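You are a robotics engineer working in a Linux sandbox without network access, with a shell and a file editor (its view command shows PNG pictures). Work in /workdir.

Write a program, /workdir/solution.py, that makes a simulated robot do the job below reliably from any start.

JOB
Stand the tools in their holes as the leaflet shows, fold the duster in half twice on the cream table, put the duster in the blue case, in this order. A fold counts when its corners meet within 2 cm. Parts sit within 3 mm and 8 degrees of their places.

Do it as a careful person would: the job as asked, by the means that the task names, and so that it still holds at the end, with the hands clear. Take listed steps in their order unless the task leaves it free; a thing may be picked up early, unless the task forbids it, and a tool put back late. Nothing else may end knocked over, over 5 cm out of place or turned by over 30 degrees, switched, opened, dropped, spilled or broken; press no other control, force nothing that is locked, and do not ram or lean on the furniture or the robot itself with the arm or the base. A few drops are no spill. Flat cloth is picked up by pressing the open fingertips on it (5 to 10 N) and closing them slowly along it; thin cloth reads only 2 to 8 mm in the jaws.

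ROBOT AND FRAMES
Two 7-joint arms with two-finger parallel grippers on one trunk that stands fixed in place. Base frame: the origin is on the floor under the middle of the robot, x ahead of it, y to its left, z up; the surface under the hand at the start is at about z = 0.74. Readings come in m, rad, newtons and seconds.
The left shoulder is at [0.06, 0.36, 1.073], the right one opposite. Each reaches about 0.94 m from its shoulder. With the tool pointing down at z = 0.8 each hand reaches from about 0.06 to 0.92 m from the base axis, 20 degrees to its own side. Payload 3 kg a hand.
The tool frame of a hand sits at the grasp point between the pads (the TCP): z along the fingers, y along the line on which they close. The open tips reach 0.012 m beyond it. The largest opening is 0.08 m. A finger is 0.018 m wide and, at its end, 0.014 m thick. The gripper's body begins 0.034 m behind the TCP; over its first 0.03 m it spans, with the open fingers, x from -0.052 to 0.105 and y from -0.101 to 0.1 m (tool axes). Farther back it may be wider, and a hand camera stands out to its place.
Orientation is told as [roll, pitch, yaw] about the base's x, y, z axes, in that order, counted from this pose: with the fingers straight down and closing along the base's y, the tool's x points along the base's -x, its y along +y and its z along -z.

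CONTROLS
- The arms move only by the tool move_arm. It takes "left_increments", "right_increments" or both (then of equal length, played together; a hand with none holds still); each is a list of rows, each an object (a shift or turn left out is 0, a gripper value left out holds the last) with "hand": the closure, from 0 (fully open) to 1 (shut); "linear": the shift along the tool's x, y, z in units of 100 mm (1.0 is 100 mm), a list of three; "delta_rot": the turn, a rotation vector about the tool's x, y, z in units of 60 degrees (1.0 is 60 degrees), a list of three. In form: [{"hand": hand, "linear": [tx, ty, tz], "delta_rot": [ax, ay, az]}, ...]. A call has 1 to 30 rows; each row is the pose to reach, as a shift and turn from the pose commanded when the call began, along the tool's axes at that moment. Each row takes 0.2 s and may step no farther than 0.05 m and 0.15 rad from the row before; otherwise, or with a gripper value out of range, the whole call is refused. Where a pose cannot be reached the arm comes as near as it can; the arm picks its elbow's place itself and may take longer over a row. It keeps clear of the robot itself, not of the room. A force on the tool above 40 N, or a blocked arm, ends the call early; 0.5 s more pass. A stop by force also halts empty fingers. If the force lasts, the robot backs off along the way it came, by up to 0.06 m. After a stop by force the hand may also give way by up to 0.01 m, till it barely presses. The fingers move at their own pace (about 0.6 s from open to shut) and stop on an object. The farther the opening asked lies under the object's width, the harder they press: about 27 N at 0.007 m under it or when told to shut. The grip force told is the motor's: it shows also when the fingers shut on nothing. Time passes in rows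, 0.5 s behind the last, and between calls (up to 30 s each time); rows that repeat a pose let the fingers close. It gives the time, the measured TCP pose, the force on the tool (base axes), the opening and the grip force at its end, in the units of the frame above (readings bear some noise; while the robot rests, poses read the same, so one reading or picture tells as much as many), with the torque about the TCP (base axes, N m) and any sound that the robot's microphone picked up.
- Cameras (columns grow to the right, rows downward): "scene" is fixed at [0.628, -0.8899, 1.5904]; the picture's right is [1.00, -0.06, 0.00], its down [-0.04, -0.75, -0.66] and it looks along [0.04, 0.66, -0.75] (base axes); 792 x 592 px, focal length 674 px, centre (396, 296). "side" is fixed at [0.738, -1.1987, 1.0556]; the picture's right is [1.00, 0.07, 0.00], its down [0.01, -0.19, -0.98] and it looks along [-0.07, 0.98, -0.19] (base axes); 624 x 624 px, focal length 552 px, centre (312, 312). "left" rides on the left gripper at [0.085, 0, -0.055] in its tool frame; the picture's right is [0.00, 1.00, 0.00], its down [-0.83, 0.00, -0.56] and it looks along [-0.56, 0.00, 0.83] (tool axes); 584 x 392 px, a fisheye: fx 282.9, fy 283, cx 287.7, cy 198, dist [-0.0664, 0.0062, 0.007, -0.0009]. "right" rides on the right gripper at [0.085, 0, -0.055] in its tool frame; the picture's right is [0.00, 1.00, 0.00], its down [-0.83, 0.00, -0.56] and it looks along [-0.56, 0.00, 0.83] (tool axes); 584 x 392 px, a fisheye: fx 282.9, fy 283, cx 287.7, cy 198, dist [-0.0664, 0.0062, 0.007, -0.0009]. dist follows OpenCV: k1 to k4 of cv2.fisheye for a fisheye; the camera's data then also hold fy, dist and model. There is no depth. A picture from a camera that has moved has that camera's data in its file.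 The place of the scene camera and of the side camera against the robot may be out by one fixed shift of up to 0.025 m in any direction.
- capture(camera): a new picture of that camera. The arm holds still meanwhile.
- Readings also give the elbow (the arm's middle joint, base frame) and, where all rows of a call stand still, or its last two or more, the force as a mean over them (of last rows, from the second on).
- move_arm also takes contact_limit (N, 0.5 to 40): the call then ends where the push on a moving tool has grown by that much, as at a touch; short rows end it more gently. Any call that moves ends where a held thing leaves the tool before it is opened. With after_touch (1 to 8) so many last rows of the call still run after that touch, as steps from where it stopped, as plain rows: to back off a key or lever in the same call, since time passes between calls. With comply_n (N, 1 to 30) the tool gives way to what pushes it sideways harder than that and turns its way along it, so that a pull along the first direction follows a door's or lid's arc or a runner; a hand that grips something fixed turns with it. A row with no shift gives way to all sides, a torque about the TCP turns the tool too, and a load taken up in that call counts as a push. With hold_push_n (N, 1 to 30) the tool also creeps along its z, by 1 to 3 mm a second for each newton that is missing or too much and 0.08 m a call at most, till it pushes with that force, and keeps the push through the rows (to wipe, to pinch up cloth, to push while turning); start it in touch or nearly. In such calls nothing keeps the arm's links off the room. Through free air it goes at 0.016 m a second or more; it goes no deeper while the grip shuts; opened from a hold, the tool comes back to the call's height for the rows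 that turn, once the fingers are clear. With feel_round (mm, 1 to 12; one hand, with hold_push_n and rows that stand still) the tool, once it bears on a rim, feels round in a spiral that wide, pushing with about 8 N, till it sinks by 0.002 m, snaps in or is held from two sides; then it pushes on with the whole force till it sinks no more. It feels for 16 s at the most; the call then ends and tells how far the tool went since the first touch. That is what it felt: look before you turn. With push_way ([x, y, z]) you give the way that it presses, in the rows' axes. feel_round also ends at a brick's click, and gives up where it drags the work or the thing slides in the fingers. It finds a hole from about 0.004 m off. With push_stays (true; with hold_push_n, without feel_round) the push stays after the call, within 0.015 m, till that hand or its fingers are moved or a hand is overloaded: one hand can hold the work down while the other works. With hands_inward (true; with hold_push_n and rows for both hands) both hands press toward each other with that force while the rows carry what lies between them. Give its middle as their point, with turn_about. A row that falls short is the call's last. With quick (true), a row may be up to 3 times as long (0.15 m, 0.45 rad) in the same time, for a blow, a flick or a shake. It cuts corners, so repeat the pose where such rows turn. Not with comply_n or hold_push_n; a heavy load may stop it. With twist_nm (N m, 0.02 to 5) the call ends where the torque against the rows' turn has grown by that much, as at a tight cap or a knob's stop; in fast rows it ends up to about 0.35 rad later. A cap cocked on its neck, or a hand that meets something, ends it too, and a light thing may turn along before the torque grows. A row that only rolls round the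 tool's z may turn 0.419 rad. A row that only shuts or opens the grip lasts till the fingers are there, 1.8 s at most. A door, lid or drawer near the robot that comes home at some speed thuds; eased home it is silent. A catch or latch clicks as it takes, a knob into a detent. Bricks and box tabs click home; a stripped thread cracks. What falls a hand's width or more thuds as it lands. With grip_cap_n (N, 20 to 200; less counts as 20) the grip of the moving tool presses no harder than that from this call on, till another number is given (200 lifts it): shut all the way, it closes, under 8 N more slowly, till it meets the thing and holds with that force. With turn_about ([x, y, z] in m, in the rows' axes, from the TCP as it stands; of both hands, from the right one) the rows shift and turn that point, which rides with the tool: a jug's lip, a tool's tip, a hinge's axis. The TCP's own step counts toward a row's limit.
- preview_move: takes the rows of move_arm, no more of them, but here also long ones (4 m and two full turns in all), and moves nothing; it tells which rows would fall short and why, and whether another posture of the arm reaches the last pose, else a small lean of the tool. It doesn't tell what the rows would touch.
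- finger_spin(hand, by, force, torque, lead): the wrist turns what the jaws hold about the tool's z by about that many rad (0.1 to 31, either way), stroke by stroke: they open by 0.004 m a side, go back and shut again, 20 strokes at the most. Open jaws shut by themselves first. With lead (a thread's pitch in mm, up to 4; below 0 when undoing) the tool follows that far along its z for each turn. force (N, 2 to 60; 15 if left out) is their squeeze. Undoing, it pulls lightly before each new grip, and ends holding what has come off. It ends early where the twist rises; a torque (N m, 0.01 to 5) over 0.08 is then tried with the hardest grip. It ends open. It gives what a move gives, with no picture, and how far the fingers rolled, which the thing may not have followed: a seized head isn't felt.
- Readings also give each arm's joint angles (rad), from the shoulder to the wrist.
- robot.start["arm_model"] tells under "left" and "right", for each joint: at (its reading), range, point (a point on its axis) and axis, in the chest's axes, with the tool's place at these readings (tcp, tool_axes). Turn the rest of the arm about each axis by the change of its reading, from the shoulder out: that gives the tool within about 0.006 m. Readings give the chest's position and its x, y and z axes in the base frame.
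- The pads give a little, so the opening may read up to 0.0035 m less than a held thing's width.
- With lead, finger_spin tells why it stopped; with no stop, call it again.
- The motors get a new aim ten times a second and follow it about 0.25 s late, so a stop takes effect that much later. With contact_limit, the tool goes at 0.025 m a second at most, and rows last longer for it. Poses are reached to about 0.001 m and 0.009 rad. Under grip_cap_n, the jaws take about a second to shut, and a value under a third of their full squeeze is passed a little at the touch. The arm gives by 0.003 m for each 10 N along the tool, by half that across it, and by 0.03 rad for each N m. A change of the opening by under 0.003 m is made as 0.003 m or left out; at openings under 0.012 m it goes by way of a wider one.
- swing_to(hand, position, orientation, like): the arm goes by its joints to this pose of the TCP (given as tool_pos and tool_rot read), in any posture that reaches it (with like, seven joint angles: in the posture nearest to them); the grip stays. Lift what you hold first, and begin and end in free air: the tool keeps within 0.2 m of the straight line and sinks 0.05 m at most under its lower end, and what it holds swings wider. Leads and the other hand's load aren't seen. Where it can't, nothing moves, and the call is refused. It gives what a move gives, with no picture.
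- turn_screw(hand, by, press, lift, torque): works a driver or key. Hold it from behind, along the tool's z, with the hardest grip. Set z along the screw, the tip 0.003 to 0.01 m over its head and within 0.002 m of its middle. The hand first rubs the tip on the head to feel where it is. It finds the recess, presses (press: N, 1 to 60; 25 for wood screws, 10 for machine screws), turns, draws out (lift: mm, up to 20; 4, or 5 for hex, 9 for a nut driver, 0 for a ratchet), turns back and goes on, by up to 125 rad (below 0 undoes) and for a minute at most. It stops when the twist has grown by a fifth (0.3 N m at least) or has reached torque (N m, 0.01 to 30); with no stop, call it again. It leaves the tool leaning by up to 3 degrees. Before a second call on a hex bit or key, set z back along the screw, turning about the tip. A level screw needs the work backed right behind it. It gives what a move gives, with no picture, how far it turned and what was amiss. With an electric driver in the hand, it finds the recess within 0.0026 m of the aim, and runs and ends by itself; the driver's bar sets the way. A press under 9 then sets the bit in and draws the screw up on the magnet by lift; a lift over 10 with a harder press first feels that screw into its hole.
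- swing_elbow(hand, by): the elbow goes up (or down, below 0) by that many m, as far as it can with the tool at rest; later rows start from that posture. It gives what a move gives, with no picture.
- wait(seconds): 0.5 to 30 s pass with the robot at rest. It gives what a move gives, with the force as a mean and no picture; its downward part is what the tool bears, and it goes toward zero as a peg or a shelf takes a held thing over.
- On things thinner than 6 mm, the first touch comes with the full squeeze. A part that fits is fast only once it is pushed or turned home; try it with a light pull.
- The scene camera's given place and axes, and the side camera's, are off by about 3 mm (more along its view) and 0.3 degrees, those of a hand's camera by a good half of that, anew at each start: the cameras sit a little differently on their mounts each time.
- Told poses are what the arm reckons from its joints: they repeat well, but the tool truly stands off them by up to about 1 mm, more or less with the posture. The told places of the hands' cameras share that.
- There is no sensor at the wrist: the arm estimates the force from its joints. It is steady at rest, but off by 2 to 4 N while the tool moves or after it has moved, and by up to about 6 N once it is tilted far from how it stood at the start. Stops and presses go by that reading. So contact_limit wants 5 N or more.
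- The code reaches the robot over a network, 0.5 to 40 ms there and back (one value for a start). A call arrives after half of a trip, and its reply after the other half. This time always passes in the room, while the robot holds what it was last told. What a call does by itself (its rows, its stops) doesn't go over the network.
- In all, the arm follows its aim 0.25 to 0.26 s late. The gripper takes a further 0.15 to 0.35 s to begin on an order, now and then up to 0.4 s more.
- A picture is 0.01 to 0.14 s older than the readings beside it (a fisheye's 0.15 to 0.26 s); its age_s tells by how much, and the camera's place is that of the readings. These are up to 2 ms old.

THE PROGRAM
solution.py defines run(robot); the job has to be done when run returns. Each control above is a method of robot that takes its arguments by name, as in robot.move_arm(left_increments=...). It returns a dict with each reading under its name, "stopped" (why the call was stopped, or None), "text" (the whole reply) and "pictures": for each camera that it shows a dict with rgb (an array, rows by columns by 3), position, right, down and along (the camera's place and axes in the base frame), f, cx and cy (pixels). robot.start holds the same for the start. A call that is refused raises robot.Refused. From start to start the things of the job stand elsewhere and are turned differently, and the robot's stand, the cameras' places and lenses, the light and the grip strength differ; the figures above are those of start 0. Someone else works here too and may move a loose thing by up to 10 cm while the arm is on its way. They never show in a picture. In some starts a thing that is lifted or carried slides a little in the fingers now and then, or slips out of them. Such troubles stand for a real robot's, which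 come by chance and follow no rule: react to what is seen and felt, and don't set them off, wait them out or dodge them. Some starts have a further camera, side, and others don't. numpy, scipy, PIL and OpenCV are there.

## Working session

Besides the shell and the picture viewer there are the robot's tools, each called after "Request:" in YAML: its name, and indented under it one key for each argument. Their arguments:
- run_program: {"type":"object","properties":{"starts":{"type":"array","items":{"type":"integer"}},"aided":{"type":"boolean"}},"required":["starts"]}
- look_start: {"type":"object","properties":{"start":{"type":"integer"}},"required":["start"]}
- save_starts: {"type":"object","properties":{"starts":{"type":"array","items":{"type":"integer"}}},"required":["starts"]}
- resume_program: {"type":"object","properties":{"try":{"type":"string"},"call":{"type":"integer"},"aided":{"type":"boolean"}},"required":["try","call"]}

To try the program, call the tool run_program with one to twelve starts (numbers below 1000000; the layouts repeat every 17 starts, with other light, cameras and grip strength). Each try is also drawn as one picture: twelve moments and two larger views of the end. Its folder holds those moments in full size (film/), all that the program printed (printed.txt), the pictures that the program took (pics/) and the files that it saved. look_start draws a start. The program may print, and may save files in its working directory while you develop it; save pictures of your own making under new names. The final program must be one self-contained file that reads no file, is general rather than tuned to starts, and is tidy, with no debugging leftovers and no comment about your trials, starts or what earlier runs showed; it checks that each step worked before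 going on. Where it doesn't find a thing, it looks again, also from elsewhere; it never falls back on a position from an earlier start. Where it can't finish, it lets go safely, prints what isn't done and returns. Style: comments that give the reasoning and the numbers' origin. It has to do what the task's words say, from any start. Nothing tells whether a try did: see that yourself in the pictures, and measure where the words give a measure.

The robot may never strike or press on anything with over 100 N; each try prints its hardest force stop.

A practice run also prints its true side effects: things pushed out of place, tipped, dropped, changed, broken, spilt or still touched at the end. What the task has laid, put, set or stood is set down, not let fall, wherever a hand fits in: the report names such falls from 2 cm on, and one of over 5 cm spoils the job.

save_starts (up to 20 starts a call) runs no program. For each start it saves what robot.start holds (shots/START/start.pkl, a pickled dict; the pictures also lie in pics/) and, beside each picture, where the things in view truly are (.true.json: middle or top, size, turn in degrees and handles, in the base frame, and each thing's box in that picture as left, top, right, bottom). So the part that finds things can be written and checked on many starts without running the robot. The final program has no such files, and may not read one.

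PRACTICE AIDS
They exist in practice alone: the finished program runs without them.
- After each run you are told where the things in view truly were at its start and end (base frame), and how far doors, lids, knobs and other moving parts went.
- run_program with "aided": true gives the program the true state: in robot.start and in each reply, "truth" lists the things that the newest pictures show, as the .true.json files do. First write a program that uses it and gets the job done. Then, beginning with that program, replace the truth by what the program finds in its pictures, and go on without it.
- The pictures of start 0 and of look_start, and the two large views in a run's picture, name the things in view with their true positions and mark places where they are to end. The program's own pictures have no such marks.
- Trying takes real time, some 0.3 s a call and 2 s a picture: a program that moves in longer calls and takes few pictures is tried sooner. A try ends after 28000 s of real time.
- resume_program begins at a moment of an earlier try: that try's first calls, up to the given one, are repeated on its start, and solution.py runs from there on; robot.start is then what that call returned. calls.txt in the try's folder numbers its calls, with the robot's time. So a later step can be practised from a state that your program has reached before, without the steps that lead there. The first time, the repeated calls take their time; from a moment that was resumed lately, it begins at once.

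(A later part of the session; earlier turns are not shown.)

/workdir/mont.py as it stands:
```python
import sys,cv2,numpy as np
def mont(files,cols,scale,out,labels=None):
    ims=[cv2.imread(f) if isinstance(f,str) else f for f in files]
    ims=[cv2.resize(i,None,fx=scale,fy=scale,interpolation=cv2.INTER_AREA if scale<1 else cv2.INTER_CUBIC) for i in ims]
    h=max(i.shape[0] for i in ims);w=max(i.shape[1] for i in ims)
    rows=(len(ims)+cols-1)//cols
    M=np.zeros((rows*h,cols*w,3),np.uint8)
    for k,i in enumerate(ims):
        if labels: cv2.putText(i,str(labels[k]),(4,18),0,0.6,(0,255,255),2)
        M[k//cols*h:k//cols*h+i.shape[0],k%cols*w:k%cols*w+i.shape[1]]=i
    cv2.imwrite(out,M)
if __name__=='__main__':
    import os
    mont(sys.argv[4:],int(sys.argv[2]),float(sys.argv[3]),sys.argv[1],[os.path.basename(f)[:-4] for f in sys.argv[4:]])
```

```bash
cd /workdir; cat src/40_bench.py src/50_tools.py
```

```text
# ----------------------------------------------------------------------------
# The workplace: both arms and what is known of the table and the case
# ----------------------------------------------------------------------------

TRAVEL_Z = 0.90     # with the TCP here, an empty hand clears the tallest tool (top at 0.83)
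WALL_V = 0.635      # the table is this deep and stands against the wall
# The box that the task gives for the hand is mostly air. Its parts as pictures show them, in
# the tool frame, as (lowest x, highest x, half width, z at which each begins): the palm, its
# thicker back, a small box behind it and the camera.
HAND_PARTS = ((-0.025, 0.025, 0.101, -0.034), (-0.034, 0.034, 0.101, -0.058),
              (-0.054, 0.0, 0.035, -0.04), (0.0, 0.104, 0.02, -0.036))
HULL = np.vstack([[(x, y, z) for *xs, half, front in HAND_PARTS for x in np.linspace(*xs, 3)
                   for y in np.linspace(-half, half, 7) for z in (front, -0.07, -0.10)],
                  *(0.06 * ring(12) - back * UP for back in (0.15, 0.2, 0.25))])     # the wrist


class Bench:
    def __init__(self, robot):
        self.robot = robot
        self.left, self.right = Arm(robot, 'left'), Arm(robot, 'right')
        self.left.other, self.right.other = self.right, self.left
        self.left.note(robot.start)
        self.mount = {'left': np.zeros(6), 'right': np.zeros(6)}
        self.tint = {'left': None, 'right': None}
        self.table = self.case = self.leaflet = None

    def view(self, arm):
        picture = arm.picture()
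        view = View(picture, arm.width, self.mount[arm.side], self.tint[arm.side])
        self.tint[arm.side] = view.tint
        return view

    def room(self, p, R):
        """The hand's distance from the tall things: the leaflet and the wall."""
        if self.leaflet is None:
            return 1.0
        points = p + HULL @ R.T
        return min(self.leaflet.distance(points).min(), WALL_V - self.table.uv(points)[:, 1].max())

    def travel(self, arm, p, R, opening=None, over=TRAVEL_Z):
        """Up, across and down, so that the hand passes over everything on the table.
        If it would brush the leaflet or the wall, it does its turning further in front."""
        z = max(over, min(arm.p[2], p[2]))
        up = [to(at(arm.p, z))] if arm.p[2] < z - 0.01 else []
        down = [to(at(p, z), R, opening)] if p[2] < z - 0.01 else []
        routes = [up + down + [to(p, R, opening)]]
        if self.leaflet is not None:
            front = self.table.point(0.12, 0.25, z)
            routes.append(up + [to(front), to(front, R)] + down + [to(p, R, opening)])
        routes = [[to(q, arm.leant(q, S), w) for q, S, w in arm.plan(goals, 0.045)] for goals in routes]
        try:
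            arm.go(*max(routes, key=lambda goals: min(0.005, *(self.room(*goal[:2]) for goal in goals))), step=0.046)
        except Setback:
            if arm.stopped:
                raise
            # The arm picks its elbow's place itself and may have wound itself up.
            arm.swing(at(p, z + 0.05), R)
            arm.go(to(p, R, opening))

    def look(self, camera, yaw, lean=-18.0):
        """A view with the right hand's camera at the given place. At a lean of -18 it
        looks nearly straight down, with the fingers out of the picture's middle."""
        arm, R = self.right, pose(yaw, lean)
        for _ in range(3):
            R = arm.leant(camera - R @ HAND_CAMERA, pose(yaw, lean))
        self.travel(arm, camera - R @ HAND_CAMERA, R)
        return self.view(arm)

    def park_left(self):
        """In front of its own shoulder, out of the other arm's way and its pictures."""
        arm = self.left
        arm.go(to(at(arm.p, max(arm.p[2], 1.0))), to(arm.shoulder + [0.36, -0.06, 0.06], pose(-10)))

    def survey(self):
        """Finds the table's corner from high over the space that both arms reach."""
        self.park_left()
        for camera in ([0.44, -0.22, 1.25], [0.50, -0.10, 1.20], [0.40, -0.34, 1.30]):
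            self.tint['right'] = None
            view = self.look(np.array(camera), 45)
            rough = find_table(view)
            self.table = rough and fit_table([view], rough)
            if self.table:
                return view
        raise Setback('the table was not found')

    def find_case(self, view=None):
        """Looks for the case all over the table, then measures it from over its middle."""
        table = self.table
        for u, v in ((0.25, 0.10), (0.40, 0.05), (0.10, 0.05)):
            view = view or self.look(table.point(u, v, 1.2), table.yaw + 90)
            case, score = find_case(view, table.grid((-0.1, 0.8), (-0.1, 0.7), 0.004), np.arange(0, 360, 4))
            log('case', case.centre, case.yaw, score)  #DEV
            if score > 0.5 and self.measure_case(case):
                return
            view = None
        raise Setback('the blue case was not found')

    def measure_case(self, case):
        yaw = self.right.bearing(case.centre) + 20
        case, contrast = fit_case(self.look(at(case.centre, 1.02), yaw), case)
        log('case fit', case.centre, '%.1f %.2f' % (case.yaw, contrast), TRUTH.get('blue case', {}).get('centre'), TRUTH.get('blue case', {}).get('yaw'))  #DEV
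        if contrast > 0.55:
            self.case = case
        return contrast > 0.55

    def calibrate(self):
        """The holes leave 1 mm of play, less than the camera's mounting error; seen
        with the hand turned three ways they give that error."""
        arm, sightings = self.right, []
        middle = self.case.holes().mean(0)
        yaws = sorted((self.case.yaw + 90 * k for k in range(4)), key=lambda a: arm.wrist_turn(a, middle))
        for yaw in [a for a in yaws if arm.yaw_free(a, middle)][:3]:
            view = self.look(at(middle, 0.95), yaw)
            holes = find_holes(view, self.case, list(range(len(TOOLS))))
            if len(holes) >= 4:
                sightings.append((view, holes))
        if len(sightings) < 3:
            raise Setback('the holes of the case did not show')
        self.mount['right'], self.case = calibrate(sightings, self.case)


# ----------------------------------------------------------------------------
# Step 1: the tools
# ----------------------------------------------------------------------------

CARRY_Z = 0.85      # a carried tool's foot: over the tallest of the others even if it slides by 2 cm
HOVER_Z = 0.865     # the empty hand's TCP: the fingertips are 25 mm over the tallest tool


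def tip_depth(lean):
    """How far the fingertips' lowest edge lies under the TCP; a finger is 0.018 m wide."""
    return TIP * np.cos(np.radians(lean)) + 0.009 * abs(np.sin(np.radians(lean)))


def hand_clearance(p, R, opening, standing):
    """The least gap between the hand at (p, R) and standing tools, given as (tool, foot).
    The fingers spread outwards towards the palm."""
    if not standing:
        return 1.0
    radius = np.concatenate([tool.r[::-6] for tool, _ in standing])
    x, y, z = ((np.vstack([foot + tool.z[::-6, None] * UP for tool, foot in standing]) - p) @ R).T
    rim = radius * abs(R[2, 0])     # by so much a leaning palm comes nearer to a top's edge
    outer = opening / 2 + 0.015 + 0.7 * np.clip(-z, 0, None)
    return min(np.max([low - x - radius, x - high - radius, abs(y) - half - radius, z - front - rim], axis=0).min()
               for low, high, half, front in (*HAND_PARTS, (-0.011, 0.011, outer, TIP)))


class ToolStep:
    def __init__(self, bench):
        self.bench, self.arm = bench, bench.right
        self.waiting = {}       # {tool: foot} of the tools that are not yet in their holes
        self.ruled_out = []     # (tool, place) where a close look did not show that tool
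        self.done = []

    def seat(self, tool):
        return self.bench.case.seat(tool)

    def others(self, tool):
        return [(t, self.seat(t)) for t in self.done] + [item for item in self.waiting.items() if item[0] is not tool]

    def search(self, shift=0.0):
        """Finds the tools that are still to be moved, in views from three sides."""
        bench, table = self.bench, self.bench.table
        views = [bench.look(table.point(u + shift, v + shift, z), table.yaw + yaw, lean) for u, v, z, yaw, lean in
                 ((-0.02, 0.31, 1.02, 0, -10), (0.14, 0.22, 1.05, 90, -15), (0.30, 0.29, 1.04, 180, -10))]
        bench.table = fit_table(views, table) or table
        bench.leaflet = find_leaflet(views, table) or bench.leaflet
        places = table.grid((0.003, 0.42), (0.003, WALL_V), 0.003).reshape(-1, 3)
        for tool in self.done:
            places = places[np.linalg.norm((places - self.seat(tool))[:, :2], axis=1) > 0.018]
        self.waiting = find_tools(views, [t for t in TOOLS if t not in self.done], places, self.ruled_out)

    def best_yaw(self, tool, p, lean, bonus=lambda yaw: 0):
        """The yaw that leaves the hand at p the most room, as (worth, yaw).
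        5 mm are room enough; beyond that an easy wrist counts for more."""
        bench, arm, others, best = self.bench, self.arm, self.others(tool), (-1.0, None)
        high = at(p, CARRY_Z + 0.045)
        for yaw in range(0, 360, 10):
            R = pose(yaw, lean)
            if arm.yaw_free(yaw, p) and arm.reaches(p, R) and arm.reaches(p + 0.05 * UP, R):
                worth = min(hand_clearance(p, R, tool.opening, others), 0.005,
                            bench.room(p, R) - 0.003, bench.room(high, R) - 0.003)
                worth += bonus(yaw) - 3e-6 * abs(arm.wrist_turn(yaw, p) - 30)
                best = max(best, (worth, yaw), key=lambda b: b[0])
        return best

    def plan_release(self, tool, rise, lean):
        """(worth, yaw, TCP's height) at the hole. The tool goes home, or as far as the fingertips
        allow; where the hand is cramped it is let go 10 mm deep and sinks the other 10 itself."""
        seat = self.seat(tool)

        def hole_in_sight(yaw):
            """The camera, behind the hand, should not have a seated tool before the hole."""
            return -0.0015 * any(unit(seat - self.seat(t)) @ heading(yaw) > 0.75 for t in self.done)

        plans = []
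        for foot_z, cost in ((HOLE_FLOOR_Z, 0.0), (RIM_Z - 0.010, 0.001)):
            z = max(foot_z + rise, RIM_Z + tip_depth(lean) + 0.001)
            worth, yaw = self.best_yaw(tool, at(seat, z), lean, hole_in_sight)
            plans.append((worth - cost, yaw, z))
            if worth > 0.004:
                break
        return max(plans, key=lambda plan: plan[0])

    def plan_grip(self, tool, foot):
        """How to hold the tool so that the hand clears its neighbours both where it stands and
        at its hole: (TCP over the foot, lean, yaw). The hand leans only about the line on which
        it closes, which leaves the tool upright. A deep grip is best: it outlasts a slide."""
        best = (-0.5, None)
        for lean in (0, 10, -10, 20, -20, 30, -30, -40):
            for rise in tool.grips:
                cost = 0.25 * (rise - tool.grips[0]) + 3e-5 * abs(lean)
                own_top = (tool.height - rise) * np.cos(np.radians(lean)) + tool.r[-1] * abs(np.sin(np.radians(lean)))
                if own_top > 0.0315 or 0.022 - cost < best[0]:
                    continue    # its top would meet the palm, or this grip cannot be the best
                pick, yaw = self.best_yaw(tool, foot + rise * UP, lean)
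                place = self.plan_release(tool, rise, lean)[0]
                worth = pick + place + 4 * min(pick, place, 0.003) - cost
                if worth > best[0]:
                    best = worth, (rise, lean, yaw)
                    dev = pick, place  #DEV
        if best[1] is None:
            raise Setback(f'the {tool.name} is out of reach')
        log('grip', tool.name, '%.3f %d %d' % best[1], 'room %.4f %.4f' % dev)  #DEV
        return best[1]

    def close_views(self, p, last_yaw):
        """Two views at a right angle from over p, which shows between the fingers."""
        bench, arm, p = self.bench, self.arm, at(p, HOVER_Z)

        def nearest(wanted, period):
            clear = [a for a in range(0, 360, 10) if arm.yaw_free(a, p) and bench.room(p, arm.leant(p, pose(a))) > 0.008]
            return min(clear or [arm.bearing(p)],
                       key=lambda a: abs(wrap(a - wanted, 0, period)) + 0.02 * abs(arm.wrist_turn(a, p) - 45))

        views, last_yaw = [], nearest(last_yaw, 360)
        for yaw in (nearest(last_yaw + 90, 180), last_yaw):
            bench.travel(arm, p, arm.leant(p, pose(yaw)), MAX_OPENING, over=HOVER_Z)
            views.append(bench.view(arm))
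        return views

    def pick(self, tool):
        """Takes the standing tool; returns the TCP's height over its foot and the hand's lean."""
        bench, arm, near = self.bench, self.arm, self.waiting[tool]
        views = self.close_views(near, self.plan_grip(tool, near)[2])
        foot = pin_down(views, tool, near)
        alike = [likeness([view], tool, foot[None], UP, 0.002, 0.002)[0] for view in views]
        log('pin', tool.name, foot, np.round(alike, 2), TRUTH.get(tool.name, {}).get('centre'))  #DEV
        if np.mean(alike) < 0.6 or min(alike) < 0.3:
            self.ruled_out.append((tool, near))
            raise Setback(f'the {tool.name} is not where it seemed to be')
        rise, lean, yaw = self.plan_grip(tool, foot)
        p, R = foot + rise * UP, pose(yaw, lean)
        bench.travel(arm, at(p, HOVER_Z + 0.01), arm.leant(at(p, HOVER_Z + 0.01), R), tool.opening, over=HOVER_Z)
        arm.go(to(at(p, foot[2] + tool.height + 0.022), R, rows=3))
        # A fingertip may come down on the block or the case; the grip is then that much higher.
        slow = at(p, max(p[2], RIM_Z + tip_depth(lean) + 0.004))
        if not arm.attempt(to(slow, R, rows=8), to(p, R, rows=1 + int((slow[2] - p[2]) / 0.003)), contact_limit=6):
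            log('touch', arm.p - p, arm.force)  #DEV
            if arm.p[2] - foot[2] > tool.grips[-1]:
                raise Setback(f'the hand met something over the {tool.name}')
            p = at(p, arm.p[2] + 0.002)
        arm.attempt(to(p, R), to(opening=0.0), to())
        rise = arm.p[2] - foot[2]
        log('grasp', arm.width, arm.p - p, arm.force)  #DEV
        if abs(arm.width + 0.0005 - tool.width_at(rise)) > 0.0035:
            raise Setback(f'the {tool.name} is not between the pads')
        del self.waiting[tool]
        up = at(arm.p, CARRY_Z + rise)
        arm.attempt(to(arm.p + 0.02 * UP, rows=3), to(arm.p + 0.05 * UP), to(up, arm.leant(up, R)), step=0.03)
        return rise, lean

    def check_held(self, tool):
        if self.arm.width < 0.003:      # the thinnest part of any tool reads 0.006
            raise Setback(f'the {tool.name} has slipped out')

    def sight_hole(self, tool, rise, R):
        """Hovers over the tool's hole and measures it afresh: the case may have been moved."""
        bench, arm = self.bench, self.arm
        hole = bench.case.holes()[tool.hole]
        over = at(hole, CARRY_Z + rise)
        bench.travel(arm, over, arm.leant(over, R), over=over[2])
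        holes = find_holes(bench.view(arm), bench.case, [t.hole for t in TOOLS if t not in self.done])
        log('holes', {k: np.round((h - bench.case.holes()[k])[:2] * 1000, 1) for k, h in holes.items()})  #DEV
        T = TRUTH.get(tool.name); T and log('inhand', tool.name.split()[-1], np.round((arm.p - rise * UP + tool.height / 2 * UP - T['centre']) * 1000, 1), T['tilt'], arm.width)  #DEV
        if tool.hole not in holes:
            return None
        bench.case.centre += level(holes[tool.hole] - hole)
        return holes[tool.hole]

    def insert(self, tool, hole, rise, R, lowest):
        """Lowers the held tool into the hole. True if it was felt to go in."""
        arm, on_rim = self.arm, RIM_Z + rise
        arm.go(to(at(hole, on_rim + 0.035), R, rows=2))     # a tool that has slid hangs lower
        arm.attempt(to(at(hole, on_rim + 0.008), R, rows=6), to(at(hole, on_rim - 0.004), R, rows=5),
                    to(at(hole, lowest), R, rows=5), contact_limit=5)
        stop = arm.p[2]
        log('down', 'foot %.4f' % (arm.p[2] - rise), arm.force, arm.width, (arm.p - hole)[:2])  #DEV
        self.check_held(tool)
        if stop < on_rim - 0.007:
            return True
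        arm.attempt(to(rows=10), hold_push_n=6, feel_round=3, push_way=(arm.R.T @ -UP).tolist())
        log('feel', 'foot %.4f' % (arm.p[2] - rise), arm.force, arm.width, (arm.p - hole)[:2], arm.stopped)  #DEV
        return arm.p[2] < stop - 0.007

    def let_go(self, tool):
        arm = self.arm
        arm.attempt(to(opening=max(tool.opening, arm.width)), to(), to())
        up = at(arm.p, max(HOVER_Z + 0.01, arm.p[2] + 0.05))
        arm.attempt(to(arm.p + 0.045 * UP, rows=3), to(up, arm.leant(up, arm.R)), to(opening=MAX_OPENING))

    def missing(self):
        """The tools that do not show in their holes, in a slanting view square to the strip."""
        bench, arm = self.bench, self.arm
        if not bench.measure_case(bench.case):
            bench.find_case()
        over = at(bench.case.holes().mean(0), TRAVEL_Z)
        yaw = min((bench.case.yaw + 90, bench.case.yaw - 90), key=lambda a: abs(arm.wrist_turn(a, over) - 45))
        bench.travel(arm, over, arm.leant(over, pose(yaw)), MAX_OPENING)
        view = bench.view(arm)
        log('seated', ['%.2f' % shows_seated(view, t, self.seat(t)) for t in TOOLS])  #DEV
        return [t for t in TOOLS if shows_seated(view, t, self.seat(t)) < 0.5]

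    def move(self, tool):
        rise, lean = self.pick(tool)
        for _ in range(3):
            self.check_held(tool)
            _, yaw, lowest = self.plan_release(tool, rise, lean)
            R = pose(self.arm.bearing(self.seat(tool)) if yaw is None else yaw, lean)
            hole = self.sight_hole(tool, rise, R)
            if hole is not None:
                break
            log('CASE LOST')  #DEV
            self.bench.find_case()
        else:
            raise Setback(f'the hole for the {tool.name} does not show')
        felt = self.insert(tool, hole, rise, R, lowest)
        self.let_go(tool)
        # A tool that has slid in the fingers stops early although it is home; a picture tells.
        if not felt and tool in self.missing():
            raise Setback(f'the {tool.name} did not go into its hole')
        self.done.append(tool)

    def run(self):
        self.search()
        for tool in TOOLS:
            for attempt in range(4):
                try:
                    if tool not in self.waiting:
                        raise Setback(f'the {tool.name} was not found')
                    self.move(tool)
                    break
                except Setback as setback:
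                    log('SETBACK %.0f' % self.arm.time, setback)  #DEV
                    self.let_go(tool)
                    self.search(0.02 * (attempt % 2))
        log('FINAL', [t.name for t in self.missing()])  #DEV
```

```bash
cd /workdir; cat src/60_case.py src/70_duster.py; cat dev/m3.py dev/m4.py dev/e4.py dev/e6.py
```

```text
# ----------------------------------------------------------------------------
# Sliding the case. It stands on the only part of the table that both arms reach,
# so it is slid aside for the folding and afterwards back to where it stood.
# ----------------------------------------------------------------------------

WALL_GRIP_Z = RIM_Z - 0.001     # 13 mm of the wall lie between the pads
WALL_OPENING = 0.02
# Places on the walls' middle line, far enough from the strip for the palm to miss the
# tools, and the yaw against the case's at which the fingers close across the wall.
WALL_GRIPS = ([(x, -0.1175, 0) for x in (0.0, -0.06, 0.06)]
              + [(x, y, 90) for x in (-0.0935, 0.0935) for y in (-0.03, -0.085)])


def case_route(case, goal, turning_place, long_way=False):
    """Places of the case on its way, 15 mm or 5 degrees apart. It turns only where there is room."""
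    spin = wrap(goal.yaw - case.yaw)
    spin -= 360 * np.sign(spin) * long_way
    stops = [np.r_[case.centre[:2], case.yaw], np.r_[goal.centre[:2], case.yaw + spin]]
    if abs(spin) > 20:
        stops[1:1] = np.r_[turning_place[:2], case.yaw], np.r_[turning_place[:2], case.yaw + spin]
    route = [case]
    for a, b in zip(stops, stops[1:]):
        count = 1 + int(max(span(a, b) / 0.015, abs(b[2] - a[2]) / 5))
        route += [Case(*x) for x in np.linspace(a, b, count + 1)[1:]]
    return route


def plan_slide(bench, goal, free=lambda p: 0.0):
    """The hand's poses for the wall grip that takes the case farthest towards the goal.
    free(p) is a bonus for grips with nothing beside the wall."""
    arm, case, best = bench.right, bench.case, (-9.0, None)
    ways = (False, True) if abs(wrap(goal.yaw - case.yaw)) > 150 else (False,)
    for route in (case_route(case, goal, bench.table.point(0.41, 0.15), way) for way in ways):
        for (x, y, across), flip, lean in itertools.product(WALL_GRIPS, (0, 180), (0, 15, -15, 30, -30)):
            poses = [(c.point(x, y, WALL_GRIP_Z), pose(c.yaw + across + flip, lean)) for c in route]
            if hand_clearance(*poses[0], WALL_OPENING, case.standing()) < 0.008:
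                continue
            wrist = np.unwrap([arm.wrist_turn(split(R)[1], p) for p, R in poses], period=360)
            fine = [arm.reaches(p, R) and -100 <= w <= 190 and bench.room(p, R) > 0.01
                    for (p, R), w in zip(poses, wrist)]
            count = (fine + [False]).index(False)
            worth = count / len(poses) - 0.002 * abs(lean) - 0.1 * np.hypot(x, y) + free(poses[0][0])
            if count > 1 and worth > best[0]:
                best = worth, poses[:count]
                dev = x, y, flip, lean, count, len(poses)  #DEV
    if best[1] is None:
        raise Setback('no wall of the case can be reached')
    log('slide plan', dev)  #DEV
    return best[1]


def slide_case(bench, goal, free=lambda p: 0.0):
    """Slides the case by one of its walls until a picture shows it at the goal."""
    arm = bench.right
    for _ in range(6):
        if span(bench.case.centre, goal.centre) < 0.012 and abs(wrap(bench.case.yaw - goal.yaw)) < 6:
            return
        poses = plan_slide(bench, goal, free)
        p, R = poses[0]
        bench.travel(arm, at(p, RIM_Z + 0.025), R, WALL_OPENING)
        if arm.attempt(to(p, R, rows=8), contact_limit=6):
            arm.attempt(to(opening=0.0), to())
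            log('wall', arm.width, arm.force)  #DEV
            if 0.002 < arm.width < 0.009:       # the wall is 4 to 5 mm thick
                arm.attempt(*(to(p, R) for p, R in poses[1:]), to())
                log('slid', arm.width, arm.force, arm.p - poses[-1][0])  #DEV
        # The case has moved with the hand as far as that got.
        reached = min(poses, key=lambda q: span(q[0], arm.p) + 0.002 * angle_between(q[1], arm.R))
        spin = split(reached[1])[1] - split(poses[0][1])[1]
        centre = reached[0] + turn(UP, spin) @ (bench.case.centre - poses[0][0])
        arm.attempt(to(opening=WALL_OPENING), to(), to(arm.p + 0.03 * UP, rows=2))
        if not bench.measure_case(Case(*centre[:2], bench.case.yaw + spin)):
            bench.find_case()
        log('case at', bench.table.uv(bench.case.centre), wrap(bench.case.yaw - bench.table.yaw), 'expected', bench.table.uv(centre), '%.0f s' % arm.time)  #DEV
    raise Setback('the case could not be slid to its place')


# ----------------------------------------------------------------------------
# Steps 2 and 3: the duster. Places are (u, v) in the table's frame, and so are yaws.
# ----------------------------------------------------------------------------

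SIDE = 0.287                    # the duster's edge, measured in pictures of it lying flat
CLOTH_Z = TABLE_Z + 0.004       # the top of one layer
PINCH_OPENING = 0.06
BITE = 0.012                    # a corner is pinched this far from its tip
CELL = 0.002


def across(direction):
    return np.array([-direction[1], direction[0]])


class Outline:
    """The duster as one picture shows it, laid on a grid of the table."""

    def __init__(self, view, table, z=CLOTH_Z):
        places = table.grid((-0.1, 0.72), (-0.1, 0.64), CELL, z)
        self.view, self.places, self.cells = view, places, table.uv(places)
        yellow = ndimage.binary_opening(view.read(view.colour('yellow'), places) > 0.5, iterations=2)
        self.mask = ndimage.binary_fill_holes(largest_patch(yellow))
        self.points = self.cells[self.mask]
        self.area = len(self.points) * CELL ** 2
        if self.area < 0.004:       # the oiler shows as less than half of this, the tightest heap as more
            raise Setback('the duster is not in the picture')
        self.rim = self.cells[self.mask & ~ndimage.binary_erosion(self.mask)]

    def tip(self, direction):
        reach = self.points @ unit(direction)
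        return self.points[reach > reach.max() - CELL].mean(0)

    def inward(self, tip):
        """The line that halves the cloth's angle at a tip."""
        near = self.points[np.linalg.norm(self.points - tip, axis=1) < 0.035]
        return unit(near.mean(0) - tip)

    def depth(self):
        """For each point of the duster, its distance from the rim."""
        return ndimage.distance_transform_edt(self.mask)[self.mask] * CELL


class DusterStep:
    def __init__(self, bench):
        self.bench, self.table = bench, bench.table
        self.left, self.right = bench.left, bench.right
        self.home = Case(*bench.case.centre[:2], bench.case.yaw)

    # -- looking and taking hold

    def axes(self, yaw, lean=0.0, roll=0.0):
        return pose(self.table.yaw + yaw, lean, roll)

    def look(self, u, v, z=1.08):
        outline = Outline(self.bench.look(self.table.point(u, v - 0.04, z), self.table.yaw + 90), self.table)
        self.dev('look area %.2f' % (outline.area / SIDE ** 2))  #DEV
        return outline

    def dev(self, *a):  #DEV
        T = TRUTH.get('duster'); C = T and np.c_[self.table.uv(T['own_corners']), np.array(T['own_corners'])[:, 2] - TABLE_Z]  #DEV
        log('[%.0f p%d]' % (self.right.time, dev_note.n), *a, T and np.round(C * 1000).astype(int).tolist(), 'w %.4f %.4f' % (self.left.width, self.right.width), 'elb %.2f %.2f' % (self.left.elbow[2], self.right.elbow[2]))  #DEV

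    def approach(self, arm, place, yaw, opening, slack):
        """Puts the open fingertips on the cloth, with the camera looking along yaw or against
        it, give or take slack; the hand leans no more than its reach asks for."""
        bench, best = self.bench, (-np.inf, None)
        tips = self.table.point(*place)
        for offset, flip, lean in itertools.product(range(-slack, slack + 1, 15), (0, 180), (0, 10, -10, 20, -20, 30, -30, 40)):
            R = self.axes(yaw + offset + flip, lean)
            p = tips - TIP * R[:, 2]
            if arm.yaw_free(split(R)[1], p) and arm.reaches(p, R) and arm.reaches(p + 0.05 * UP, R):
                room = min(hand_clearance(p, R, opening, bench.case.standing()), bench.room(p, R), 0.015)
                worth = 1e4 * room - abs(offset) - abs(lean) - 0.05 * abs(arm.wrist_turn(split(R)[1], p))
                if room > 0.003 and worth > best[0]:
                    best = worth, (p, R)
        if best[1] is None:
            raise Setback(f'the {arm.side} hand cannot get at the duster there')
        p, R = best[1]
        bench.travel(arm, at(p, TABLE_Z + 0.06), R, opening)
        arm.go(to(at(p, TABLE_Z + 0.04), R, rows=2))    # the fingertips are still over the rim's height
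        return p, R

    def grab(self, outline):
        """A handful from the middle of the heap, away from the case's walls. The fingers close
        along the wooden block's length, so that they cannot take that as well."""
        arm, case = self.right, self.bench.case
        xy = abs(Table(case.centre, case.yaw).uv(self.table.point(*outline.points.T))) - CASE_HALF
        place = outline.points[(outline.depth() + 2 * np.minimum(xy.max(1) - 0.055, 0)).argmax()]
        p, R = self.approach(arm, place, 90, 0.064, 15 if place[1] > 0.26 else 90)
        arm.attempt(to(at(p, TABLE_Z + 0.02), R, rows=5), contact_limit=6)
        arm.attempt(to(opening=0.0), to(), to())
        self.dev('grab', place, arm.p[2])  #DEV
        if not 0.001 < arm.width < 0.04:
            raise Setback('the hand did not get hold of the duster')

    def pinch(self, arm, place, yaw, slack=30):
        """The task's way to pick up flat cloth: press the open fingertips on it and close slowly."""
        p, R = self.approach(arm, place, yaw, PINCH_OPENING, slack)
        arm.attempt(to(at(p, TABLE_Z + 0.005), R, rows=12), contact_limit=6)
        touch = arm.p[2]  #DEV
        press = {'hold_push_n': 7, 'push_way': (arm.R.T @ -UP).tolist()}
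        closing = [to(opening=w) for w in np.arange(PINCH_OPENING - 0.004, 0.011, -0.004)]
        if not arm.attempt(to(rows=2), *closing, to(opening=0.0, rows=3), **press):
            arm.attempt(to(opening=0.0, rows=3), **press)
        self.dev('pinch', arm.side, place, 'yaw %.0f' % wrap(split(R)[1] - self.table.yaw), 'touch %.4f' % touch)  #DEV
        self.check_held(arm)

    def pinch_tip(self, arm, outline, tip):
        inward = outline.inward(tip)
        self.pinch(arm, tip + BITE * inward, azimuth(inward))

    def check_held(self, *arms):
        for arm in arms:
            if arm.width < 0.0008:      # a pinch of one layer reads 0.002
                raise Setback(f'the {arm.side} hand does not hold the duster')

    def let_go(self, *arms):
        together({arm: [to(opening=0.04, rows=4), to(at(arm.p, arm.p[2] + 0.03), rows=2),
                        to(at(arm.p, max(arm.p[2] + 0.04, TRAVEL_Z - 0.03)), opening=MAX_OPENING)] for arm in arms})

    def move(self, arm, *stations, step=0.045):
        """One hand through stations (u, v, z, yaw), leaning as its reach asks for."""
        goals = [to(self.table.point(u, v, z), self.axes(yaw)) for u, v, z, yaw in stations]
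        arm.go(*(to(p, arm.leant(p, R)) for p, R, _ in arm.plan(goals, step)), step=step + 0.001)

    def step_aside(self, arm):
        """Out of the other arm's way and its pictures."""
        u, v, yaw = (0.5, -0.03, 45) if arm is self.right else (-0.2, 0.3, 0)
        p = self.table.point(u, v, 1.0)
        self.bench.travel(arm, p, arm.leant(p, self.axes(yaw)))
        arm.raise_elbow()

    def carry(self, spacing, *stations, step=0.045):
        """Both hands, spacing apart along u, through stations (the left one's u, v, z, roll)."""
        return together({arm: [to(self.table.point(u + shift, v, z), self.axes(0, lean, roll)) for u, v, z, roll in stations]
                         for arm, shift, lean in ((self.left, 0, 10), (self.right, spacing, 0))}, step)

    # -- making room

    def make_room(self):
        """The heap goes to the back, and the case to where the heap lay, with its strip at the back."""
        arm = self.right
        self.grab(self.look(0.36, 0.2))
        self.move(arm, (*self.table.uv(arm.p), 1.17, 70), (0.11, 0.49, 1.15, 80))
        arm.wait(1)
        self.move(arm, (0.11, 0.49, 0.95, 80), (0.14, 0.43, 0.79, 80), step=0.025)
        self.let_go(arm)
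        slide_case(self.bench, Case(*self.table.point(0.455, 0.15)[:2], self.table.yaw))

    # -- spreading

    def lay_tail(self):
        """The right hand lets the duster hang and lays it out towards the back.
        What hung lowest, as a rule a corner, then lies in front where the left hand reaches."""
        arm = self.right
        self.move(arm, (*self.table.uv(arm.p), 1.0, 80), (0.12, 0.06, 1.17, 80))
        arm.wait(1)
        self.check_held(arm)
        self.move(arm, (0.12, 0.08, 1.10, 80), (0.11, 0.36, 0.82, 80), (0.11, 0.45, 0.79, 80), step=0.03)
        self.let_go(arm)

    def lay_kite(self):
        """The same by the left hand towards the near end; it keeps its hold."""
        arm = self.left
        self.move(arm, (*self.table.uv(arm.p), 0.95, 0), (0.12, 0.17, 1.19, 0), (0.28, 0.15, 1.17, 0))
        arm.wait(1)
        self.check_held(arm)
        self.move(arm, (0.28, 0.15, 1.12, 0), (-0.05, 0.19, 0.84, 0), (-0.11, 0.2, 0.82, 0), step=0.025)

    def hold_corner(self):
        """Until the left hand holds a corner, as shown by the length that lies out from it.
        Returns the outline and the opposite corner."""
        self.grab(self.look(0.16, 0.3, 1.12))
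        for _ in range(3):
            self.lay_tail()
            outline = self.look(0.12, 0.17)
            self.step_aside(self.right)
            self.pinch_tip(self.left, outline, outline.tip((0, -1)))
            self.lay_kite()
            outline = self.look(0.22, 0.16)
            tip = outline.tip((1, 0))
            length = np.linalg.norm(self.table.point(*tip) - self.left.p)
            log('kite', tip, length)  #DEV
            if length > 0.365:      # from a bite to the opposite corner it is 0.39 m
                return outline, tip
            self.move(self.left, (0.03, 0.2, 0.775, 0))
            self.let_go(self.left)
            self.step_aside(self.left)
            outline = self.look(0.15, 0.16)
            self.pinch_tip(self.right, outline, outline.tip((1, 0)))
        raise Setback('no corner of the duster was found')

    def spread(self):
        left, right, table = self.left, self.right, self.table
        outline, tip = self.hold_corner()
        # Hung between the held corner and a point on a hem near the opposite one, the duster
        # has one of the two remaining corners 6 cm lower than the other.
        axis = unit(tip - table.uv(left.p))
        ring_ = outline.rim[abs(np.linalg.norm(outline.rim - tip, axis=1) - 0.08) < 0.004]
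        hem = ring_[abs((ring_ - tip) @ across(axis)).argmax()]
        self.pinch(right, hem, azimuth(hem - table.uv(left.p)))
        spacing = np.linalg.norm(right.p - left.p)
        self.carry(spacing, (-0.06, 0.15, 0.9, 0), (-0.06, 0.12, 1.06, 0), (-0.06, 0.04, 1.02, 0))
        self.check_held(left, right)
        self.carry(spacing, (-0.06, 0.05, 0.97, 0), (-0.06, 0.24, 0.82, 0), (-0.06, 0.31, 0.785, 10), step=0.025)
        self.let_go(right)
        outline = self.look(0.2, 0.14)
        self.pinch_tip(right, outline, outline.tip((0, -1)))
        self.draw_on(0.26, 0.03, 0.345, 0.79)
        self.let_go(left, right)
        self.step_aside(left)

    def draw_on(self, spacing, u, v, z):
        """Both hands hang the duster before the table's front edge and draw it onto the top,
        up to v. The edge smooths out the lower corners, which would land tucked under."""
        self.carry(spacing, (u, 0.14, 0.93, 0), (u, 0.08, 1.05, 0))
        self.check_held(self.left, self.right)
        self.carry(spacing, (u, -0.04, 1.05, -25), step=0.03)
        self.carry(spacing, (u, -0.035, 0.86, -25), step=0.03)
        self.dev('hung', self.table.uv(self.left.p), self.table.uv(self.right.p))  #DEV
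        self.carry(spacing, (u, 0.13, 0.83, 0), (u, v, z, 15), step=0.02)
        self.check_held(self.left, self.right)

def run(robot):
    b,D,tag=start(robot)
    try:
        if tag=='tools': D.make_room();mark(b,'room',D.home)
        for k in range(2):
            try:
                D.spread();D.look(0.15,0.17);mark(b,'spread',D.home)
            except Setback as e:
                log('SETBACK',e);D.let_go(D.left,D.right);D.step_aside(D.left)
    except Setback as e: log('SETBACK',e)

def shot(b,D,tag):
    r=b.robot.capture(camera='scene');TRUTH.update({t['name']:t for t in r['truth']});D.dev(tag,D.table.uv(D.left.p),D.left.p[2],split(D.left.R),D.left.joints)
def run(robot):
    b,D,tag=start(robot);arm=D.left
    shot(b,D,'a')
    for st in [(*D.table.uv(arm.p), 0.95, 0), (0.12, 0.17, 1.19, 0), (0.28, 0.15, 1.17, 0),(0.28, 0.15, 1.12, 0),(0.12,0.17,0.98,0), (-0.05, 0.19, 0.84, 0), (-0.11, 0.2, 0.82, 0)]:
        D.move(arm,st,step=0.03);shot(b,D,'s')
ROLL=10
def run(robot):
    T=frame(robot)
    A=Arm(robot,'right');L=Arm(robot,'left');RA=RL=aim(-45,90)
    C=np.array(T['duster']['own_corners']);jl=np.argmin(np.linalg.norm(C-L.p,axis=1));jr=np.argmin(np.linalg.norm(C-A.p,axis=1));kl=[(jl+1)%4,(jl+3)%4];kl.remove(jr);kl=kl[0];kr=6-jl-jr-kl
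    d=np.linalg.norm(A.p-L.p);u0=uv(L.p)[0];print('d',d)
    two(A,L,u0,0.08,0.95,d,RA,RL);two(A,L,-0.012,0.06,1.05,d,RA,RL);two(A,L,-0.012,-0.06,1.05,d,RA,RL,step=0.03);two(A,L,-0.012,-0.05,0.86,d,RA,RL,step=0.03)
    two(A,L,-0.012,0.12,0.83,d,RA,RL,step=0.02);two(A,L,-0.012,0.28,0.87,d,RA,RL,step=0.02);t=snap(L);C=np.array(t['own_corners']);print(cs(t))
    v=(uv(C[kl])[1]+uv(C[kr])[1])/2;u0=(uv(C[kl])[0]+uv(C[kr])[0]-d)/2
    Rr=rolled(RA,U,ROLL)
    two(A,L,u0,v+0.14,0.865,d,RA,RA,step=0.02);two(A,L,u0,v+0.07,0.80,d,Rr,Rr,step=0.02);two(A,L,u0,v+0.04,0.775,d,Rr,Rr,step=0.01);two(A,L,u0,v+0.012,0.764,d,Rr,Rr,step=0.007)
    both(A,[(None,None,0.5,5),(P(A.cp,0.86),RA,None,4)],L,[(None,None,0.5,5),(P(L.cp,0.86),RA,None,4)]);robot.wait(seconds=1);t=snap(L)
    C=np.array(t['own_corners']);print('FOLD',np.round(C[jl]-C[kl],3),np.round(C[jr]-C[kr],3),cs(t));print('MARK',A.last['time'])
    fold2(robot,A,L,t)
def fold2(robot,A,L,t):
    C=np.array([uv(c) for c in t['own_corners']]);C=C[np.argsort(C[:,0])];n=C[:2].mean(0);e=C[2:].mean(0);vr=n[1]+0.014;vl=n[1]+0.118
    def RR(roll,ln=22): return rolled(rolled(aim(45,90),U,ln),V,roll),rolled(rolled(aim(-135,90),U,-ln),V,roll)
    def mv(u,z,roll,h=None,step=0.015,dv=0):
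        Ra,Rl=RR(roll);pa=W(u,vr-dv,z)-0.012*Ra[:,2];pl=W(u,vl+dv,z)-0.012*Rl[:,2]
        n=max(len(A.rows([(pa,Ra)],step)),len(L.rows([(pl,Rl)],step)));both(A,[(pa,Ra,h,n)],L,[(pl,Rl,h,n)])
    both(A,[(W(0.1,-0.0,0.9),aim(45,90))],L,[(W(-0.05,0.35,0.9),aim(-135,90))])
    mv(-0.04,0.84,-40,0.1,0.04,0.05);mv(-0.04,0.775,-40,None,0.02);mv(-0.003,0.743,-40);print(A.q,L.q);snap(A)
    cl=[(None,None,0.1+0.9*k/5) for k in range(1,6)]+[(None,None,1,2)];both(A,cl,L,cl);print('grip',A.w,L.w,A.F,L.F)
    dl=0.09;f=e[0]-dl
    mv(-0.003-dl,0.76,-40);t=snap(A);print(cs(t));C=np.array([uv(c) for c in t['own_corners']]);C=C[np.argsort(C[:,0])];f=C[2:,0].mean()
    mv(f-0.21,0.83,-20);mv(f-0.135,0.86,0);snap(A);mv(f-0.07,0.80,8);mv(f-0.04,0.775,8,step=0.01);mv(f-0.02,0.762,8,step=0.007);t=snap(A);print(cs(t));print(A.q,L.q)
    both(A,[(None,None,0.5,5),(A.cp+0.02*U+0.02*Z,None,None,2),(P(A.cp-0.04*V,0.86),None,None,3)],L,[(None,None,0.5,5),(L.cp+0.02*U+0.02*Z,None,None,2),(P(L.cp+0.04*V,0.86),None,None,3)])
    L.go(W(-0.2,0.35,1.0));im,t=top(A,W(0.12,0.15,0),0.95,az=45);snap(A);print('FOLD2',cs(t),'MARK',A.last['time'])
def hd(th): return np.cos(th)*U+np.sin(th)*V
def run(robot):
    T=frame(robot)
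    A=Arm(robot,'right');L=Arm(robot,'left');print(cs(T['duster']))
    Q=np.array([uv(c) for c in T['duster']['corners']]);Q=Q[np.argsort(Q[:,0])];n=Q[:2].mean(0)
    op=0.05;h=1-op/0.08;g=W(n[0]+0.035-op/2,n[1],0);R=aim(45,90)
    A.path([(P(g,0.80),R,h),(P(g,0.775),None,h,2)]);A.go(P(g,0.745),contact_limit=6);print('z',A.p[2]);g=A.cp.copy();way=[0,0,1]
    A.path([(None,None,h,2)]+[(g+U*(op-x)/2,None,1-x/0.08) for x in np.linspace(op,0.014,10)[1:]]+[(None,None,1,3)],hold_push_n=7,push_way=way);print('w',A.w,A.p[2])
    t=snap(A);print(cs(t))
    g=P(A.cp,0.775);r=0.09;k=0.04;piv=g+r*U;wp=[(g,None)]
    for th in np.linspace(np.pi,0,25)[1:]:
        piv=piv+hd(th)*k*np.pi/24;wp.append((piv+r*hd(th),aim(45+np.degrees(th-np.pi),90)))
    A.path(wp[:13]);t=snap(A);print(cs(t),A.w);A.path(wp[13:]);t=snap(A);print(cs(t),A.w)
    c=np.array(T['blue case']['centre']);ci=np.array(T['blue case inside']['top']);s=unit(np.r_[(c-ci)[:2],0]);t=np.cross(Z,s);t*=np.sign(t@U)
    R=ori(yaw_for(t,-135));print(uv(A.p),uv(ci))
    A.path([(P(ci-0.13*t,0.81),R),(P(ci-0.07*t,0.815),None)],step=0.012);d=snap(A);print(cs(d),A.w)
    A.path([(P(ci-0.0*t,0.80),None),(P(ci+0.03*t,0.78),None),(P(ci+0.045*t,0.762),None)],step=0.01);d=snap(A);print(cs(d),A.w)
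    A.path([(A.cp+0.008*t,None,0.6,4),(P(A.cp+0.008*t,0.86),None,None,4)]);im,d=top(A,ci,0.93,az=-20);snap(A);print(d['corners'],ci)
```

```bash
cd /workdir; cat dv.py pv.py ed.py; ls runs | tail -30
```

```text
"""offline access to the sources"""
import os,glob,pickle,sys,numpy as np,cv2
os.chdir('/workdir');_src=''.join(open(f).read() for f in sorted(glob.glob('src/*.py'))).replace("open('log.txt', 'w')","sys.stdout")
exec(compile(_src,'SRC','exec'));open('/tmp/SRC.py','w').write(_src)
from mont import mont
def load(f): return pickle.load(open(f,'rb'))
S22=(17,18,19,20,21,22,24,25,29,31)
def pics(s,run='022'): return [load(f) for f in sorted(glob.glob(f'runs/{run}_start{s}/p[0-9]*.pkl'))]
NAMES=('oiler','drill chuck','brass arbor','chip brush','marking crayon','tommy bar')
"""pv.py COLS SCALE files... -> v/a.png ; raw pictures of p*.pkl"""
import sys,pickle,cv2,os
from mont import mont
ims=[];lab=[]
for f in sys.argv[3:]:
    im=pickle.load(open(f,'rb'))[0];ims.append(im['rgb'][::-1,::-1,::-1].copy());lab.append(f.split('start')[1].replace('.pkl',''))
mont(ims,int(sys.argv[1]),float(sys.argv[2]),'v/a.png',lab)
def sub(f,a,b):
    f='/workdir/'+f;s=open(f).read();assert s.count(a)==1,(f,a,s.count(a));open(f,'w').write(s.replace(a,b))
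def between(f,a,b,new):
    """replace from the start of a up to (not including) b; b None = end of file"""
    f='/workdir/'+f;s=open(f).read();assert s.count(a)==1,(f,a,s.count(a));i=s.index(a);j=len(s) if b is None else s.index(b,i+1);open(f,'w').write(s[:i]+new+s[j:])
024_start45
024_start46
024_start47
024_start48
024_start49
024_start50
025_start0
025_start1
025_start3
025_start4
025_start6
025_start8
026_start40
026_start41
026_start42
026_start43
026_start45
026_start47
026_start48
026_start51
026_start52
026_start55
027_start6
028_start40
028_start42
028_start43
028_start45
028_start48
028_start51
029_start51
```

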